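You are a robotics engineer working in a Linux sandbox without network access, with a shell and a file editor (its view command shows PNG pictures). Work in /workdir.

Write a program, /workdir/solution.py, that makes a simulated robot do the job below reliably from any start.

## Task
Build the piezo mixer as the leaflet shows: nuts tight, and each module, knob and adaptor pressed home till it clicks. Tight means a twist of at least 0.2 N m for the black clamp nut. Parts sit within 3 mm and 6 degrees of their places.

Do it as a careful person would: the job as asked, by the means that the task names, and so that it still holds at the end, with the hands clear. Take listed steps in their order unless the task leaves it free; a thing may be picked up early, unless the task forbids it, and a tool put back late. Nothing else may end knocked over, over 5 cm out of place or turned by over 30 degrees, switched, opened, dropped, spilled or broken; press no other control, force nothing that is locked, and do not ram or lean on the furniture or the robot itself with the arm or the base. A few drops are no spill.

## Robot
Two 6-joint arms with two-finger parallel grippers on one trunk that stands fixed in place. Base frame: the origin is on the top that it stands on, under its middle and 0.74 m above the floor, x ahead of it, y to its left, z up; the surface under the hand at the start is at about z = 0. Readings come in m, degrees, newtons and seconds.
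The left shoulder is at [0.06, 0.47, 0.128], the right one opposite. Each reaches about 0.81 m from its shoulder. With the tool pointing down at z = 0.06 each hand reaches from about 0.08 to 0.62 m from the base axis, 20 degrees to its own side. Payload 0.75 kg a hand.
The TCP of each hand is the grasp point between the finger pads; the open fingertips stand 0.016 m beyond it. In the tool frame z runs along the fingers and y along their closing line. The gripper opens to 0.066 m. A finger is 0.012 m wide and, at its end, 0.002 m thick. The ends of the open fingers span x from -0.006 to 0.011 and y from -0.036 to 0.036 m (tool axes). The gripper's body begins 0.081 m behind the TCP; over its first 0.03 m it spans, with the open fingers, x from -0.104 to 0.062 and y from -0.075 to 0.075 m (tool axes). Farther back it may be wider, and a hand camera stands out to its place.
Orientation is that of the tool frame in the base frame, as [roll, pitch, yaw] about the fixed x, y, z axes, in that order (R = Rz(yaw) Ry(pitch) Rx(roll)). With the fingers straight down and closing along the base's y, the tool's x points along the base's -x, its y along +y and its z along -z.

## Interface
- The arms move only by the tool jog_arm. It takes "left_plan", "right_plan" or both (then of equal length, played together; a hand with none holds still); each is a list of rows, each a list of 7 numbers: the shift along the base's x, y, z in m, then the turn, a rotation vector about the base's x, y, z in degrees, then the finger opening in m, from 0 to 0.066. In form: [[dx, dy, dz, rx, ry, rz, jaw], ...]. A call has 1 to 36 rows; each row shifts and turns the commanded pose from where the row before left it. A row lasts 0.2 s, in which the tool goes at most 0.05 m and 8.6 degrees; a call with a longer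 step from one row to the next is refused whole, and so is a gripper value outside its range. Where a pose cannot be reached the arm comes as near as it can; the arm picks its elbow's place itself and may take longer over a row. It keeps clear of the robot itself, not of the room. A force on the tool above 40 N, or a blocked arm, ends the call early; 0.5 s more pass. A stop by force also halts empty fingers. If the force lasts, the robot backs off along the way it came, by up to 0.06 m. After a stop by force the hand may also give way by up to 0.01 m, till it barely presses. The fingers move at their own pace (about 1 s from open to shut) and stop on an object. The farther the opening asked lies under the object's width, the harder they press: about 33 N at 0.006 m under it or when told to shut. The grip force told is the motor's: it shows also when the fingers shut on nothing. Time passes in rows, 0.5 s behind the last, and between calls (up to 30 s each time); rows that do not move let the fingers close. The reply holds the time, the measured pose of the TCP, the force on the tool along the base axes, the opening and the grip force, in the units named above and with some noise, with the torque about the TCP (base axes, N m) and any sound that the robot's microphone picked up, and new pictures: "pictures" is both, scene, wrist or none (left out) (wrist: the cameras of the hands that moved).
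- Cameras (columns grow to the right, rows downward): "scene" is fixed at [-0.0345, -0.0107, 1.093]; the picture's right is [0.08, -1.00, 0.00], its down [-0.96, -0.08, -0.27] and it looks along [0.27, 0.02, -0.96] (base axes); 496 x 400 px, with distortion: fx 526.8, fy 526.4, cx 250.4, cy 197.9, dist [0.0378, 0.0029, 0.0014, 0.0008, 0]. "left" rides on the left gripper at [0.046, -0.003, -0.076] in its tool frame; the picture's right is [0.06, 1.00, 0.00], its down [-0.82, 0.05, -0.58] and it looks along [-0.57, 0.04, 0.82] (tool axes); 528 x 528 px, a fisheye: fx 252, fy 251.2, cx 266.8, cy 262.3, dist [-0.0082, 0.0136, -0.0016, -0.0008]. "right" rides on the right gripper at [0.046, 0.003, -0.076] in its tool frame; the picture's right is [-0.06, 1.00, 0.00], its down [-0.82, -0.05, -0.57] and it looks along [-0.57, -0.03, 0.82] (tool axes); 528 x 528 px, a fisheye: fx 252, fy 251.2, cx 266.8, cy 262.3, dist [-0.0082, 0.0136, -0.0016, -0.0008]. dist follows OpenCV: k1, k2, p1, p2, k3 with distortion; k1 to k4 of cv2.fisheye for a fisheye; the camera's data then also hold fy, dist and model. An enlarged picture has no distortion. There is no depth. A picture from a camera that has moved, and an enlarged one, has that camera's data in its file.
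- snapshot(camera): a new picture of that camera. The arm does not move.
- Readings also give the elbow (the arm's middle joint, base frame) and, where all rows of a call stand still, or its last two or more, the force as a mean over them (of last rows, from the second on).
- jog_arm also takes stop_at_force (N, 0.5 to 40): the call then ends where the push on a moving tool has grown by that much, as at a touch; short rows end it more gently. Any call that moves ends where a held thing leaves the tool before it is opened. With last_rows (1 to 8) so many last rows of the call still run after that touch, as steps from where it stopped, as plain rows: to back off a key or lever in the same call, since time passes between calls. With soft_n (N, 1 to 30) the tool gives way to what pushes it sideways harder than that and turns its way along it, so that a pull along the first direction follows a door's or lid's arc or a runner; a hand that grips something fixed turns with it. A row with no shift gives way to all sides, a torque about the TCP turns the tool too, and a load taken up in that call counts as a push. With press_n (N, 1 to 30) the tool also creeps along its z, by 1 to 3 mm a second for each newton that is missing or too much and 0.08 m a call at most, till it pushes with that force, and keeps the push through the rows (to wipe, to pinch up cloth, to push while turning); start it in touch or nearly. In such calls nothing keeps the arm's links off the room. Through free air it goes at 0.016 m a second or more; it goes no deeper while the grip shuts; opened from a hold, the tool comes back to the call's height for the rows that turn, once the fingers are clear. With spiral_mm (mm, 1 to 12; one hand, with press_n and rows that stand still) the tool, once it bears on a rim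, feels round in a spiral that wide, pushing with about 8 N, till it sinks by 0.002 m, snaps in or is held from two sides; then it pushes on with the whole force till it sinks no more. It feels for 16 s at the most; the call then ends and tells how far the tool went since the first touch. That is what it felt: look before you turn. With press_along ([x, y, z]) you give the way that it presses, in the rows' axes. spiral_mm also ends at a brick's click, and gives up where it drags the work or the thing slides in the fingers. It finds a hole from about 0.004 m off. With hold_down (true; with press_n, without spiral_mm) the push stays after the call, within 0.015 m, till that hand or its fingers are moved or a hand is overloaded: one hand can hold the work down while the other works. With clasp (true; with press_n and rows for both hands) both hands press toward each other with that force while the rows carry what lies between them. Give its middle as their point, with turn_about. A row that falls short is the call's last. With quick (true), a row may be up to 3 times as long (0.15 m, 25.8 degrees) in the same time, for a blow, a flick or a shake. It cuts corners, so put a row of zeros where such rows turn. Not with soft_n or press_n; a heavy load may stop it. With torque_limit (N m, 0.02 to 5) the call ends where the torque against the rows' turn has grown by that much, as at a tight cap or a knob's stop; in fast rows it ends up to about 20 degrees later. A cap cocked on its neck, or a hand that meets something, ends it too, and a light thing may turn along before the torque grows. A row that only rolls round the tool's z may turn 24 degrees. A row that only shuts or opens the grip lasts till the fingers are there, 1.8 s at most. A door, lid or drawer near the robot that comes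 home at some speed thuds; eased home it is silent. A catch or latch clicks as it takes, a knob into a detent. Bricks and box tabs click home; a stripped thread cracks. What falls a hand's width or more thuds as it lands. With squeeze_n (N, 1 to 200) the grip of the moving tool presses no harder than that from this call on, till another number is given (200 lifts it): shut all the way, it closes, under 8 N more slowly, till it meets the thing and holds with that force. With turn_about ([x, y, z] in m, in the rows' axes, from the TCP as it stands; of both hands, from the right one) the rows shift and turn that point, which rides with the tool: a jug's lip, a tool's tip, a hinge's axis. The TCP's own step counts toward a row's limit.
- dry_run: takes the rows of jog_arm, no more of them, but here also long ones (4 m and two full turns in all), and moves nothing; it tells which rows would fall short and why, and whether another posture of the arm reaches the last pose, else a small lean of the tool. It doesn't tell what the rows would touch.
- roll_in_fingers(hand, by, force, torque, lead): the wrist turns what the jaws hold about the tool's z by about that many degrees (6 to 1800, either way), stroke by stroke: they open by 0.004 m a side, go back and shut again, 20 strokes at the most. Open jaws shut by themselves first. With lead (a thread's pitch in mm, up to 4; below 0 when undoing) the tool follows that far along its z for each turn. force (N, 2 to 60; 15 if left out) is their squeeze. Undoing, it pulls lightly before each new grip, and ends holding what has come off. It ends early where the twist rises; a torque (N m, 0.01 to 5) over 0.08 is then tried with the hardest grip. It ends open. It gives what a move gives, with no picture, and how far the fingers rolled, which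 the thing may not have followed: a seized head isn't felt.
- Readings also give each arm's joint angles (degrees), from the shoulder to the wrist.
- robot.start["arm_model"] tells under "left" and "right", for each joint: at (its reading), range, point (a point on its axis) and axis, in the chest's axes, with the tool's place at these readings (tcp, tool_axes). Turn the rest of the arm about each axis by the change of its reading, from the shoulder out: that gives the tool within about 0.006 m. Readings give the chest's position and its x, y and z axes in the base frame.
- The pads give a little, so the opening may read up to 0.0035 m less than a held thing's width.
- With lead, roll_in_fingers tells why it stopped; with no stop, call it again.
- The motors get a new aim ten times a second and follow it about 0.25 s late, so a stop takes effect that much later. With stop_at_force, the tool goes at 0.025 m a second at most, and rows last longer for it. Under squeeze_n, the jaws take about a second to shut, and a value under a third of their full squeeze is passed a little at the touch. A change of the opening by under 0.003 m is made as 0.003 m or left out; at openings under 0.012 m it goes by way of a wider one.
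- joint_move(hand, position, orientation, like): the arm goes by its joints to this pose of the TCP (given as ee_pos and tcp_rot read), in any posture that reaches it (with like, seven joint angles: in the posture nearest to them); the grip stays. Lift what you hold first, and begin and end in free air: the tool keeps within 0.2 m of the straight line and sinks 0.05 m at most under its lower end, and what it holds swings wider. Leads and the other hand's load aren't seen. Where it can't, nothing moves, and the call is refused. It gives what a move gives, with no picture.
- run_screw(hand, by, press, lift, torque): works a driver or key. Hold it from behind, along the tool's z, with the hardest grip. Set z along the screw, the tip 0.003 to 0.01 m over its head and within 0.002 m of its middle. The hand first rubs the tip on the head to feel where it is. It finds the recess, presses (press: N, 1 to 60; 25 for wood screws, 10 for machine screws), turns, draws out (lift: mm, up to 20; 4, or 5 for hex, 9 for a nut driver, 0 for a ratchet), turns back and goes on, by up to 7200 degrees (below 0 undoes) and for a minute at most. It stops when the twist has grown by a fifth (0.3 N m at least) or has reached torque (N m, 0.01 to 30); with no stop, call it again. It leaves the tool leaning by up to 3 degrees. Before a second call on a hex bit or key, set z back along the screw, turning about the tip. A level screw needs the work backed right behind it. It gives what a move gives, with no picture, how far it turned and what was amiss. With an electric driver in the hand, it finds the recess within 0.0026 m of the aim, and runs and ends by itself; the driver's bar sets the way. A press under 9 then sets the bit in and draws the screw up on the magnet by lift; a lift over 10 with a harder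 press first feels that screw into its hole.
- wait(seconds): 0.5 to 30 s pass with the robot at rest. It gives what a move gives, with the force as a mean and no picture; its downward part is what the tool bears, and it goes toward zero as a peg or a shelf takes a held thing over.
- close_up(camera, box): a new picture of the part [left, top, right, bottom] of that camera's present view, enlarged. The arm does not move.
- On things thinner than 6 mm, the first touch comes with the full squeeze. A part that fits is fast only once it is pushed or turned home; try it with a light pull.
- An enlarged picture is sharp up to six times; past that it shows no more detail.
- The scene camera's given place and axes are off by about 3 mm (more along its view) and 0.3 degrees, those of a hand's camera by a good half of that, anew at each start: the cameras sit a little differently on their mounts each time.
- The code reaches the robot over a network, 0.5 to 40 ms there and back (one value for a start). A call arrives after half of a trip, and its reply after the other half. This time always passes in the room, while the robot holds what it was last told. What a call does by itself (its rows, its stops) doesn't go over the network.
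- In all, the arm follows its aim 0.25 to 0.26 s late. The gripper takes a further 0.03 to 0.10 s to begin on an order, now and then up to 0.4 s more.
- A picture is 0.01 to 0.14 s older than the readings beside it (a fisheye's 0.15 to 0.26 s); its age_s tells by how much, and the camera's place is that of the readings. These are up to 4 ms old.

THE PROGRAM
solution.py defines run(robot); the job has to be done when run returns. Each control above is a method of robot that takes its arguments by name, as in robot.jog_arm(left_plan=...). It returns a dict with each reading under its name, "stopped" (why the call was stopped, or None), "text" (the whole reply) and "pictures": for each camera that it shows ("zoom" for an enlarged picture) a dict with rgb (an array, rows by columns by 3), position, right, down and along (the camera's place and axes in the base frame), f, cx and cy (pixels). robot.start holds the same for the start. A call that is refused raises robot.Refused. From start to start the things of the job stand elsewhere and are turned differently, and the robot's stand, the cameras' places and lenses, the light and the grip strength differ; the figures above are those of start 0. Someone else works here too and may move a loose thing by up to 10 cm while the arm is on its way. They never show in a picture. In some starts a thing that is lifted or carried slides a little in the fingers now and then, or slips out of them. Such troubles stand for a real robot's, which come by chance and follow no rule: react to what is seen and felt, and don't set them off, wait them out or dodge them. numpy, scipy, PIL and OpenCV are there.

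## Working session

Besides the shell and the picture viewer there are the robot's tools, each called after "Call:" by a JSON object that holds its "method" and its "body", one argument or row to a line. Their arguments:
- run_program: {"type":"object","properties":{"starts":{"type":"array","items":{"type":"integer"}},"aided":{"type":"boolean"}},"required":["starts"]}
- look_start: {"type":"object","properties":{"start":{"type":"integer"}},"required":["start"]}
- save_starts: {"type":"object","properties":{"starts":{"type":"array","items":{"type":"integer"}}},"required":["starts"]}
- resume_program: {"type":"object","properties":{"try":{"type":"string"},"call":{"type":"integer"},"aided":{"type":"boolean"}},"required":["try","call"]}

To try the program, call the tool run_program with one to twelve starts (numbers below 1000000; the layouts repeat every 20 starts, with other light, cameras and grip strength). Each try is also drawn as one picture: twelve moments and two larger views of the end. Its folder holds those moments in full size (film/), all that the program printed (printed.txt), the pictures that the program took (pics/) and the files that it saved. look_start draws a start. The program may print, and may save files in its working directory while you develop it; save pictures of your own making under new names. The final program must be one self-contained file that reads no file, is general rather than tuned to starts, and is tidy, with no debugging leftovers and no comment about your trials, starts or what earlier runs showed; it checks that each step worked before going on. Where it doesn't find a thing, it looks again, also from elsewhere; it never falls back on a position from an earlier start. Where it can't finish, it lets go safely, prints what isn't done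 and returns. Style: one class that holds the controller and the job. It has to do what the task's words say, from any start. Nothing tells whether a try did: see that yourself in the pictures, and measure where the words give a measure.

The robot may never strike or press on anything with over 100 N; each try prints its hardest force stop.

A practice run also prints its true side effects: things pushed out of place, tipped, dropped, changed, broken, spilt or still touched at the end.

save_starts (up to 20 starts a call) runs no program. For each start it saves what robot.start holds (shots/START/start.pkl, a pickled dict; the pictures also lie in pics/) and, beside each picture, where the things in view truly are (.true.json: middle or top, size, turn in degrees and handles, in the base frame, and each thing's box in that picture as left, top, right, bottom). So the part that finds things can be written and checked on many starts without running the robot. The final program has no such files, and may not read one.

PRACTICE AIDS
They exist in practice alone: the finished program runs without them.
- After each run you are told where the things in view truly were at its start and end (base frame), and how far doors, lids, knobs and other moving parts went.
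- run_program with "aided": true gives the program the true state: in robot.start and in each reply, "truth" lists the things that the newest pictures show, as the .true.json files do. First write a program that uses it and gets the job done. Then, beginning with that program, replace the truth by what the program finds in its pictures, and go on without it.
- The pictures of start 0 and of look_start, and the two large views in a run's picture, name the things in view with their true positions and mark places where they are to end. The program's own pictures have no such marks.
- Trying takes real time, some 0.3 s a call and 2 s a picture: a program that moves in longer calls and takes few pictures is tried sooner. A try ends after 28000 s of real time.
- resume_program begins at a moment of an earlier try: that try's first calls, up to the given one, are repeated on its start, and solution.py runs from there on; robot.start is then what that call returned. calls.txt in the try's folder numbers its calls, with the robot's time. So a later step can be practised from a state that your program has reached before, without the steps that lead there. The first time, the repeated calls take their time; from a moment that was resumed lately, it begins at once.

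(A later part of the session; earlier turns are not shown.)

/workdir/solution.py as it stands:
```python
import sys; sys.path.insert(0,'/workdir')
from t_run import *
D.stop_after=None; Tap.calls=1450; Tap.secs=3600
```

```bash
cd /workdir && sed -n 1120,1730p final.py
```

```text
    def examine(self, at, kinds):
        """Find out what lies near a point. A part counts if its shape fits the pictures from two sides."""
        looks = self.looks_at(at + 10 * Z, 10 + 1.3 * max(kind.shape.radius for kind in kinds))
        views, finds = [], []
        for view in itertools.islice(looks, 2):
            views.append(view)
            fits = [(kind, self.identify(view, at, kind, 6 + 0.75 * kind.shape.radius)) for kind in kinds]
            finds += [(kind, fit) for kind, fit in fits if fit.share > 0.52]
            if not finds:
                return
        verdicts = []
        for kind, fit in finds:
            fits = [fit]
            for view in views + views[::-1][1:]:
                fits.append(self.refine([view], kind.shape, fits[-1].pose, [2, 2, 2, 4, 4, 4], 3))
            shares, score = [fit.share for fit in fits[-2:]], fits[-2].score + fits[-1].score
            if len(views) == 2 and min(shares) > 0.55 and np.mean(shares) > 0.66 and score > 3.5 * kind.shape.radius:
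                verdicts.append((score, kind, fits[-2:]))
        if verdicts:
            score, kind, fits = max(verdicts, key=lambda verdict: verdict[0])
            part = self.add_part(kind, SimpleNamespace(pose=max(fits, key=lambda fit: fit.score).pose, score=score))
            for view, fit in zip(views, fits[::-1]):
                self.note_colour(part, view, fit.pose)

    def sights(self, view, on_console=False):
        """The places in a picture from above that show something not accounted for."""
        skip = (MAT, LEAFLET, self.built) if on_console else (MAT, LEAFLET)
        unknown = lambda: free_mask(view, [thing for thing in self.things() if not any(thing[0] is s for s in skip)], 10)
        free = free_mask(view, view.others, 2) * free_mask(view, [(LEAFLET, self.leaflet)], 15)
        corners = corner_map(view, free * unknown(), 5)
        for _ in range(40):
            row, column = np.unravel_index(corners.argmax(), corners.shape)
            if corners[row, column] < 0.13:
                break
            cv2.circle(corners, (int(column), int(row)), 10, 0, -1)
            ray = view.pose[:3, :3] @ rays(view, (column, row))[0]
            at = self.ground(view.pose[:3, 3], ray)
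            if (-90 < at[0] < 680 and abs(at[1]) < 550 and angle_between(ray, -Z) < 42
                    and all(np.linalg.norm(at - other) > 14 for other in self.examined)):
                self.examined.append(at)
                yield at
                corners *= unknown()

    def find_long(self, solid, guess, tops):
        """Look for the bar or the rack at a pose, then all around it, and then closely where it seems to be."""
        arm, best = self.nearest_arm(guess[:3, 3]), NO_FIT
        for away, reach, turn in ((250, 25, 6), (300, 110, 30), (250, 15, 3)):
            self.view_from_above(arm, guess[:3, 3], away, ahead=10)
            view = self.picture(arm, carry(guess, solid.edges[:, :3]), 1.2) if reach < 30 else self.picture(arm)
            guesses = [pose((*guess[:2, 3], top), (heading(guess[:3, 0]) + yaw) * Z)
                       for top in tops for yaw in range(-turn, turn + 1, 3)]
            fit = self.search(view, solid, guesses, reach, [reach, reach, 1.5, 1, 0.5, 4], [(self.built, self.console)],
                              6 * len(tops))
            if reach < 30:
                best = max(best, fit, key=lambda fit: fit.share)
            elif fit.share:
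                guess = fit.pose
            if best.share > 0.68:
                break
        return best if self.sure(best, 0.62) else NO_FIT

    def find_bar(self):
        """Find the bar behind the console: on its supports, on the mat or on the table."""
        fit = self.find_long(BAR.shape, self.console @ pose((124, 0, -17.5)), (MAT_TOP + 18, MAT_TOP + 12, 12))
        if fit.share:
            self.add_part(BAR, fit)

    def find_rack(self):
        """Find the rack; the adaptors that are known to stand in it go with it."""
        fit = self.find_long(RACK, self.rack, (MAT_TOP + 28,))
        if fit.share:
            for part in self.parts:
                if part.kind is ADAPTOR and distance(RACK, carry(inverse(self.rack), [part.pose[:3, 3]]))[0] < 4:
                    part.pose = fit.pose @ inverse(self.rack) @ part.pose
            self.rack = fit.pose

    def stations(self, wide):
        """The places over which the cameras are held to search the table, and by which hand."""
        far = self.mat[0, 3] + 150
        rows = [(x, 280) for x in np.linspace(far, 80, 3)]
        if wide:
            rows = [(x, y) for x in np.linspace(40, far + 60, 4) for y in (110, 400)]
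        return [(arm, np.array([x, y * arm.sign, 10])) for arm in self.arms.values() for x, y in rows]

    def survey(self):
        views = []
        for arm in self.arms.values():
            self.calibrate(arm)
            views += [self.picture(arm) for other, place in self.stations(False)
                      if other is arm and self.view_from_above(arm, place, 330)]
        self.rack = self.console @ pose((-125, 0, -7.5))
        for y in RACK_HOLES:
            self.add_part(ADAPTOR, SimpleNamespace(pose=self.rack @ pose(y * Y), score=0))
        self.find_rack()
        self.find_bar()
        fit = fit_edges([(view, view.others) for view in views], LEAFLET, self.leaflet, [12, 15, 1, 0.3, 3, 2],
                        np.geomspace(22, 2, 9))
        self.leaflet = fit.pose
        for view in views[::-1]:
            for at in self.sights(view):
                self.examine(at, (MODULE, KNOB, NUT))

    def look_into(self, kind, socket):
        """Enter the part that stands in a seat or in the rack, if there is one."""
        for view in itertools.islice(self.looks_at(socket[:3, 3] + 15 * Z, 10 + 1.3 * kind.shape.radius), 2):
            fit = self.fit_in_socket([view], kind, socket)
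            if self.sure(fit, 0.65):
                return self.note_colour(self.add_part(kind, fit), view, fit.pose)

    def leads(self, kind, near):
        """Places at which a missing part may lie, from the likeliest on.

        Right beside other things a part does not stand out, so the ground around a point is gone over in any case.
        """
        by_distance = lambda places: sorted(places, key=lambda place: np.linalg.norm(place[1] - near))
        places = [(self.nearest_arm(near), near), *by_distance(self.stations(False)), *by_distance(self.stations(True))]
        for arm, place in places:
            if self.view_from_above(arm, place, 300, (0, 40, -40)[self.setbacks % 3]):
                self.set_jaw(arm, OPEN)
                view = self.picture(arm)
                yield from self.sights(view)
                if place is near:
                    for dx, dy in itertools.product((0, 1, -1), repeat=2):
                        yield self.ground(near + (8 + kind.shape.radius) * np.array([dx, dy, 0]) + 100 * Z, -Z)
                if np.linalg.norm(place - self.console[:3, 3]) < 220:
                    yield from self.sights(view, on_console=True)

    def hunt(self, kind):
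        """Search until each empty seat of a kind has its part, beginning where one went missing."""
        near = (self.console[:3, 3] if self.last_seen is None else self.last_seen) * (1, 1, 0) + 10 * Z
        self.last_seen, self.examined = None, []
        if np.linalg.norm(near[:2] - self.console[:2, 3]) < 160:
            self.console = self.find_console(self.nearest_arm(near))
        sockets = [self.console @ seat for seat in self.unfilled[kind.name].values()]
        if kind is BAR:
            self.find_bar()
        if kind is ADAPTOR:
            self.find_rack()
            sockets += [self.rack @ pose(y * Y) for y in RACK_HOLES]
        for socket in sorted(sockets, key=lambda socket: np.linalg.norm(socket[:3, 3] - near)):
            close = np.linalg.norm(socket[:2, 3] - near[:2]) < 20 + 40 * self.setbacks
            taken = any(np.linalg.norm((part.pose - socket)[:2, 3]) < 6 for part in self.needed(kind))
            if close and not taken and self.lacking(kind):
                self.look_into(kind, socket)
        kinds = [kind] + [other for other in (MODULE, KNOB, NUT) if other is not kind and self.unfilled[other.name]]
        for at in self.leads(kind, near) if self.lacking(kind) else ():
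            self.examine(at, kinds)
            if not self.lacking(kind):
                break

    # ------------------------------------------------------------ looking closely

    def details(self, arm, kind, frame, margin=1.3):
        """Enlarged pictures of a part; of a long one, its ends and its middle."""
        points = carry(frame, kind.rough.edges[:, :3])
        if kind is not BAR:
            return [self.picture(arm, points, margin)]
        pieces = [points[np.abs(kind.rough.edges[:, 1] - y) < 30] for y in (-100, 0, 100)]
        camera = inverse(arm.pose @ arm.mount)
        return [self.picture(arm, piece, margin) for piece in pieces
                if in_picture(arm.lens, project(arm.lens, carry(camera, piece)), 12).mean() > 0.3]

    def refine(self, views, solid, start, spread, reach, but=None, axes=np.eye(4)):
        """Fit a shape near a pose. Bevels give false fits along the line of sight, so it is tried at three depths."""
        sights = [(view, self.in_the_way(view, start[:3, 3], but)) for view in views]
        ray = carry(start, solid.middle) - views[-1].pose[:3, 3]
        pixels = reach * views[-1].focal[0] / np.linalg.norm(ray)
        fit = fit_edges(sights, solid, start, spread, np.geomspace(max(pixels, 4), 2.5, 6), start, axes)
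        return best_of(fit, *(fit_edges(sights, solid, shifted(fit.pose, depth * unit(ray)), spread, (5, 4, 3, 2.5), start, axes)
                              for depth in (-2, 2)))

    def scan(self, views, part, frames, spread, axes=np.eye(4)):
        """Fit a part wherever its outline matches best around some poses, at one depth after another."""
        solid, view, back = part.kind.shape, views[-1], inverse(views[-1].pose)
        sights = [(view, self.in_the_way(view, part.pose[:3, 3], part)) for view in views]
        others = [(other, back @ frame) for other, frame in sights[-1][1]]
        ray = carry(part.pose, solid.middle) - view.pose[:3, 3]
        pixels = 8 * view.focal[0] / np.linalg.norm(ray)
        best = NO_FIT
        for depth in range(-10, 11, 2):
            matches = [match for frame in frames for match in slide_edges(
                view, solid, back @ shifted(frame, depth * unit(ray)), others, pixels, 2, 1)]
            if matches:
                start = view.pose @ max(matches, key=lambda match: match[0])[1]
                best = best_of(best, fit_edges(sights, solid, start, spread, (7, 5, 4, 3, 2.5), start, axes))
        return best

    def fit_near(self, views, part):
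        """Fit a part that another hand, or this one from elsewhere, may have seen some millimetres off."""
        fit = self.refine(views, part.kind.shape, part.pose, [4, 4, 3, 3, 3, 5], 5, part)
        fit = best_of(fit, self.scan(views, part, [part.pose, pose(part.pose[:3, 3], fit.pose[:3, :3])], [3, 3, 3, 3, 3, 5]))
        return self.refine(views, part.kind.shape, fit.pose, [1, 1, 0.7, 0.7, 0.7, 1], 1, part)

    def fit_in_socket(self, views, kind, socket, but=None):
        """Fit a part that stands in its seat or in the rack, however deep."""
        return best_of(*(self.refine(views, kind.shape, socket @ pose(height * Z), [0.8, 0.8, 3, 1.5, 1.5, 1], 2, but)
                         for height in np.arange(-4, kind.entry, 4)))

    def fit_held(self, views, part, tool):
        """Fit a held part where it was in the fingers, or where it may have slid or swung between their pads."""
        solid, pads, down = part.kind.shape, tool @ pose(10 * Z), unit(tool[2, :3] * (-1, 0, -1))
        still = best_of(*(self.refine(views, solid, shifted(part.pose, side * tool[:3, 1]), [1, 0.7, 1, 0.4, 1, 0.4], 1.5,
                                      part, tool) for side in (0, -1.3, 1.3)))
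        starts = [pads @ pose(slide * down, swing * Y) @ inverse(pads) @ still.pose
                  for slide, swing in ((0, 0), (4, 0), (8, 0), (3, 8), (3, -8))]
        loose = [4, 0.7, 4, 0.5, 8, 0.5]
        slid = best_of(*(self.refine(views, solid, start, loose, 2.5, part, tool) for start in starts),
                       self.scan(views, part, [part.pose], loose, tool))
        return slid if slid.score > 1.15 * still.score else still

    def check_hold(self, arm):
        """Learn how a held part sits in the fingers; tells how far it has slid, or None if it is not to be seen."""
        part = arm.held
        views = self.details(arm, part.kind, part.pose, 1.25)
        fit = self.fit_held(views, part, arm.pose)
        if not self.sure(fit, 0.5):
            return None
        change = offset(part.pose, fit.pose)
        part.pose, arm.hold = fit.pose, inverse(fit.pose) @ arm.pose
        self.note_colour(part, views[-1], part.pose)
        return np.abs(change).max()

    def check_console(self, arm, seat):
        """Learn where the console stands as this hand sees it from here."""
        at = carry(self.console, seat[:3, 3] * (1, 1, 0))
        view = self.picture(arm, at + [(x, y, 0) for x in (-50, 50) for y in (-50, 50)], 1.0)
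        around, start = moved(self.built, -seat[:3, 3]), self.console @ seat
        fit = fit_edges([(view, view.others + self.loose())], around, start, [3, 3, 1.5, 0.3, 0.3, 1])
        if fit.share < 0.6:
            wider = self.search(view, around, [start @ pose(turn=yaw * Z) for yaw in (0, -3, 3)], 20,
                                [15, 15, 1.5, 0.3, 0.3, 3], self.loose())
            fit = wider if wider.score > 1.2 * fit.score else fit
        if not self.sure(fit, 0.45):
            self.console = self.find_console(arm)
            raise Setback("the console was not where it had been")
        self.console = fit.pose @ inverse(seat)

    # ------------------------------------------------------------ planning

    def seat_for(self, part):
        """The name of the empty seat that a part belongs in, if there is one."""
        seats = self.unfilled[part.kind.name]
        if part.kind.painted:
            return colour_of(part.tint) if colour_of(part.tint) in seats else None
        return min(seats, key=lambda name: np.linalg.norm((self.console @ seats[name] - part.pose)[:2, 3]), default=None)

    def needed(self, kind):
        return [part for part in self.parts if part.kind is kind and self.seat_for(part)]

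    def lacking(self, kind):
        """Whether no part is known for one of the empty seats."""
        found = self.needed(kind)
        return len({self.seat_for(part) for part in found} if kind.painted else found) < len(self.unfilled[kind.name])

    def miss(self, part):
        """The shift and turn from its seat to a part."""
        seat = self.seat_for(part)
        return offset(self.console @ part.kind.seats[seat], part.pose) if seat else np.full(6, np.inf)
< truncated lines 259-287 >
...art)
        if kind.round:
            part.pose = part.pose @ pose(turn=(heading(part.pose[2, :2]) - 90) * Z)
        holder = next((arm for arm in arms if arm.held is part), None)
        holds, widths = kind.holds, kind.widths
        if holder:
            holder.hold = inverse(part.pose) @ holder.pose
            holds, widths = np.array([holder.hold, *holds]), [part.width, *widths]
        seat = self.seat_for(part)
        rests = np.array([part.pose, self.console @ kind.seats[seat] if seat else part.pose,
                          *(shifted(rest, spot) for spot in self.spots() for rest in kind.rests)])
        tools = rests[:, None, None] @ kind.spins[:, None] @ holds
        cost = np.stack([strain(arm, tools) for arm in arms], axis=2)
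        cost[1] += ((tilt_of(tools[1]) / (1 if kind is NUT else 8)) ** 2)[:, None]
        cost[2:] += np.where(rests[2:, 2, 2] > 0.9, 0, 5)[:, None, None, None]
        for arm, tool in self.failures:
            alike = np.abs(tools - tool)
            cost[:, :, int(arm is arms[1])] += 15 * ((alike[..., :3, 3] < 15).all(axis=-1)
                                                     & (alike[..., :3, :3] < 0.4).all(axis=(-1, -2)))
        cramp = np.zeros(cost.shape)
        for grip, width in enumerate(widths):
            balls, rows = hand_balls(round(width + SPARES[0])), (kind.rests[:, None] @ kind.spins @ holds[grip])[..., 2, :]
            over_ground = (rows[..., :3] @ balls[:, :3].T + rows[..., 3:] - balls[:, 3]).min(axis=2)
            cramp[2:, :, :, grip] = np.tile(cramp_of(over_ground), (len(self.spots()), 1))[..., None]
        cost += cramp
        checked = np.zeros(cost.shape, bool)
        if holder:
            cost[0] = np.inf
            cost[0, 0, int(holder is arms[1]), 0], checked[0] = 0, True
            cost[1, :, :, 0] += 0 if seat and part.misses < 2 else np.inf
        for _ in range(1500):
            way = cheapest_way(cost.min(axis=1).reshape(len(rests), -1), 12)
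            if not way:
                return None
            total, ends = way
            ends = [(rest, cost[rest, :, hold // len(holds), hold % len(holds)].argmin(), *divmod(hold, len(holds)))
                    for rest, hold in ends]
            end = next((end for end in ends if not checked[end]), None)
            if end is None:
                (_, spin, side, grip), (rest, last_spin, _, _) = ends[:2]
                return SimpleNamespace(cost=total, arm=arms[side], hold=kind.spins[spin] @ holds[grip], width=widths[grip],
                                       goal=rests[rest] @ kind.spins[last_spin], seat=seat if rest == 1 else None)
            rest, spin, side, grip = end
            checked[end] = True
            outline = carry(rests[rest], kind.rough.edges[:, :3])
            if rest > 1 and clearance(np.column_stack([outline, np.zeros(len(outline))]),
                                      [thing for thing in things if thing[0] is not MAT]) < 14:
                cost[rest] = np.inf
                continue
            room, _ = self.opening(arms[side], tools[rest, spin, grip], widths[grip], things)
            cost[end] += max(cramp_of(room) - cramp[end] - 0.2, 0)
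        return None

    # ------------------------------------------------------------ handling

    def choose(self, kind):
        """The part of a kind that is easiest to fit next, and its first move."""
        if self.lacking(kind) and (self.last_seen is not None or not self.needed(kind)):
            self.hunt(kind)
        if not self.needed(kind):
            raise Setback(f"no {kind.name} is to be found")
        moves = [(move, part) for part in self.needed(kind) for move in [self.plan(part)] if move]
        if not moves:
            for part in self.needed(kind):
                self.lose(part)
            raise Setback(f"no hand can get at the {kind.name}")
        return min(moves, key=lambda item: item[0].cost - 100 * self.entered(item[1]))

    def take(self, kind):
        """Grip a part; it is lifted unless it already sits at its seat."""
        move, part = self.choose(kind)
        arm = move.arm
        self.attempt = arm, part.pose @ move.hold
        self.set_jaw(arm, self.opening(arm, part.pose @ move.hold, move.width, self.things(part))[1])
        self.travel(arm, part.pose @ move.hold @ pose(-APPROACH * Z))
        views = self.details(arm, kind, part.pose)
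        fit = self.fit_near(views, part)
        if not self.sure(fit):
            self.lose(part)
            raise Setback(f"the {kind.name} is not where it had been")
        part.pose = fit.pose
        self.note_colour(part, views[-1], part.pose)
        if np.hypot(*self.miss(part)[:2]) < 30:
            self.check_console(arm, kind.seats[self.seat_for(part)])
        tool = part.pose @ move.hold
        self.settle(arm, tool @ pose(-18 * Z), 0.8, 4)
        self.glide(arm, tool, 3)
        if offset(arm.pose, tool)[2] > 3 and arm.force[2] > 8:
            self.lose(part)
            raise Setback(f"the fingers met something on their way to the {kind.name}")
        if offset(arm.pose, tool)[2] > 1.2:
            self.glide(arm, tool @ pose(offset(arm.pose, tool)[2] * Z), 3)
        self.relax(arm)
        self.set_jaw(arm, 0)
        if not -4 < arm.gap - move.width < 2 or offset(arm.pose, tool)[2] > 4:
            raise Setback(f"the fingers did not close well on the {kind.name}")
        grasped = inverse(arm.pose) @ part.pose
        off_centre = carry(grasped, carry(move.hold, (2.5, 0, 11)))[1]
        arm.held, arm.hold = part, inverse(shifted(grasped, -off_centre * Y))
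        part.width, part.misses = move.width, 0
        if not self.entered(part) or part.pushes % 3 == 2 and kind is not NUT:
            part.fast = False
            self.glide(arm, shifted(arm.pose, LIFT * Z), 5)
            self.check_hold(arm)
        return arm

    def release(self, arm):
        """Open the fingers and draw them back."""
        part, arm.held = arm.held, None
        self.set_jaw(arm, self.opening(arm, arm.pose, part.width, self.things(part))[1])
        self.glide(arm, arm.pose @ pose(-APPROACH * Z), 6)

    def set_down(self, arm, depth):
        """Lower the held part until something bears it, and let go."""
        self.lower(arm, depth)
        self.bear(arm, np.zeros(3))
        self.release(arm)

    def deliver(self, arm):
        """Take the held part to its seat, or to a place from where it can be gripped better."""
        part, kind = arm.held, arm.held.kind
        if self.entered(part):
            return self.send_home(arm, self.seat_for(part))
        move = self.plan(part)
        if not move and part.misses:
            part.misses = 0
            move = self.plan(part)
        if not move:
            self.set_down(arm, part.pose[2, 3] + 10)
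            self.lose(part)
            raise Setback(f"there was no good place for the {kind.name}")
        self.attempt = arm, move.goal @ arm.hold
        self.travel(arm, shifted(move.goal, LIFT * Z) @ arm.hold)
        slide = self.check_hold(arm)
        if slide is None and move.seat:
            part.misses += 1
            raise Setback(f"the {kind.name} is not to be seen in the fingers")
        if slide and slide > 3:
            return None
        if not move.seat:
            self.settle(arm, shifted(move.goal, 12 * Z) @ arm.hold, 2, 2)
            return self.set_down(arm, 27)
        if self.seat_for(part) == move.seat or not kind.painted:
            self.check_console(arm, kind.seats[move.seat])
            self.enter(arm, move)
            self.send_home(arm, move.seat)

    def enter(self, arm, move):
        """Lower the held part into the mouth of its seat."""
        part, kind = arm.held, arm.held.kind
        seat = kind.seats[move.seat]
        spin = min(kind.spins, key=lambda spin: np.abs(offset(self.console @ seat @ spin, move.goal)[3:]).sum())
        over = lambda height: self.console @ seat @ pose(height * Z) @ spin @ arm.hold
        height = lambda: offset(self.console @ seat, part.pose)[2]
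        self.settle(arm, over(kind.entry + 10), 1, 2)
        self.check_hold(arm)
        self.check_console(arm, seat)
        self.settle(arm, over(kind.entry + 3.5), 0.35, 8)
        self.clicked = False
        self.glide(arm, over(kind.entry - 5.5), 1.5)
        if height() > kind.entry - 2.5:
            self.feel(arm, 3)
        part.fast = self.clicked
        if height() > kind.entry - 2.5 and not part.fast:
            part.misses += 1
            self.glide(arm, over(LIFT), 5)
            raise Setback(f"the {kind.name} did not go in")
        if angle_between(part.pose[:3, 2], Z) > 1.5 and not part.fast:
            self.glide(arm, pose(part.pose[:3, 3], (self.console @ spin)[:3, :3]) @ arm.hold, 1.5)
        if height() > 12:
            self.glide(arm, shifted(intended(arm), (11 - height()) * Z), 2)

    def regrip(self, arm, part):
        """Let go of a nut on its stud, turn the wrist back and grip it anew."""
        def grip(rise):
            stud = pose(part.pose[:3, 3], self.console[:3, :3])
            return stud @ hand_pose((0, 0, 23 + rise), heading(-arm.pose[:3, 0] @ stud[:3, :3]))

        self.set_jaw(arm, part.width + 12)
        self.glide(arm, grip(8), 4)
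        self.roll(arm, -STROKE / 2 - arm.meant[5])
        views = self.details(arm, NUT, part.pose, 1.4)
        fit = self.fit_near(views, part)
        if not self.sure(fit):
            self.lose(part)
            raise Setback("the clamp nut is not to be seen on its stud")
        self.console = shifted(self.console, (fit.pose - part.pose)[:3, 3] * (1, 1, 0))
        part.pose = fit.pose
        self.settle(arm, grip(0), 0.7, 3)
        self.relax(arm)
        self.set_jaw(arm, 0)
        if abs(arm.gap - part.width) > 4:
            raise Setback("the fingers did not close on the clamp nut")

    def twists(self, arm, part):
        """Turn a nut on by small steps while the grip lasts, and give the twist that it withstands at each."""
        for _ in range(5):
            if arm.gap > part.width - 3:
                self.roll(arm, 9)
                yield arm.twist

    def tighten(self, arm):
        """Run the held nut down its stud, stroke by stroke; tells whether it came tight."""
        self.lower(arm, 12)
        self.bear(arm, np.zeros(3))
        part, arm.held = arm.held, None
        hardest, stopped, tight = [0, 0], False, False
        for _ in range(16):
            self.regrip(arm, part)
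            firm = False
            for twist in self.twists(arm, part) if stopped else ():
                hardest, firm = sorted([*hardest, twist])[1:], firm or twist > 0.2
                tight = np.mean(hardest) > TWIST - 0.01 * min(self.setbacks, 5)
                if tight:
                    break
            if tight:
                break
            if not firm:
                stopped = self.roll(arm, STROKE / 2 - arm.meant[5], 12, torque_limit=0.15)
        arm.held, arm.hold = part, inverse(part.pose) @ arm.pose
        return tight

    def lay(self, arm):
        """Let the held bar down its studs, feeling for the way where it catches; tells whether it got down."""
        for attempt in range(3):
            if attempt:
                self.feel(arm, 2)
            self.lower(arm, 20)
            self.bear(arm, np.zeros(3))
            if self.miss(arm.held)[2] < 3:
                return True
        return False

    def send_home(self, arm, name):
        """Press, lay or screw the held part home, let go of it and see whether it sits right."""
        part, kind = arm.held, arm.held.kind
        seat = kind.seats[name]
        part.pushes += 1
        if kind is NUT:
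            part.fast = self.tighten(arm)
        elif kind is BAR:
            part.fast = self.lay(arm)
        else:
            self.clicked = part.fast
            try:
                self.push(arm, PUSH)
            finally:
                part.fast = self.clicked
        self.release(arm)
        self.check_console(arm, seat)
        views = self.details(arm, kind, part.pose)
        fit = self.fit_in_socket(views, kind, self.console @ seat, part)
        miss = offset(self.console @ seat, fit.pose)
        if self.sure(fit):
            part.pose = fit.pose
            home = miss[2] < 2.5 if part.fast or kind is BAR else miss[2] < 1 and part.pushes > 1 and kind is not NUT
        else:
            home = part.fast
        if not home:
            raise Setback(f"the {kind.name} is not quite home")
        self.built = joined(self.built, moved(kind.rough, seat[:3, 3]))
        self.parts = [other for other in self.parts if other is not part]
        del self.unfilled[kind.name][name]
        self.setbacks, self.failures = 0, []

    def recover(self):
        """Get a hand that has met trouble back into free air."""
        for arm in self.arms.values():
            if arm.parked or arm.held and self.entered(arm.held):
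                continue
            if not arm.held:
                self.set_jaw(arm, max(arm.jaw, arm.gap + SPARES[1]))
            if self.room(arm, arm.pose, self.things(arm.held)) < 15 or np.linalg.norm(arm.force) > 15:
                self.glide(arm, shifted(arm.pose, LIFT * Z) if arm.held else arm.pose @ pose(-APPROACH * Z), 6)

    def step(self, kind):
        """Fit all parts of one kind."""
        troubled = False
        for _ in range(8 * len(kind.seats) + 20):
            if not self.unfilled[kind.name] or self.setbacks > 12:
                break
            try:
                if troubled:
                    self.recover()
                troubled, self.attempt = False, None
                self.deliver(next((arm for arm in self.arms.values() if arm.held), None) or self.take(kind))
            except Setback as setback:
                print(f"Trying again: {setback}.")
                troubled = True
                self.setbacks += 1
                self.failures += [self.attempt] if self.attempt else []
        if self.unfilled[kind.name]:
            raise Setback(f"the next {kind.name} would not go on")

    def withdraw(self, arm):
        """Put down what a hand still holds and take it out of the way."""
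        try:
            if arm.held:
                self.set_down(arm, 0 if self.entered(arm.held) else arm.held.pose[2, 3] + 10)
            self.park(arm)
        except Setback as setback:
            print(f"The {arm.side} hand stays where it is: {setback}.")

    def run(self):
        try:
            self.survey()
            for kind in STEPS:
                self.step(kind)
        except Setback as setback:
            print(f"Giving up: {setback}.")
        for arm in sorted(self.arms.values(), key=lambda arm: arm.parked):
            self.withdraw(arm)
        undone = [f"{kind} ({', '.join(seats)})" for kind, seats in self.unfilled.items() if seats]
        print("Not done: " + "; ".join(undone) if undone else "The mixer is built.")


def run(robot):
    MixerBuilder(robot).run()
```

```bash
cd /workdir && cp final.py solution.py && cp final.py old/final_v1.py && python -c "import solution; print('ok')"
```

```text
ok
```

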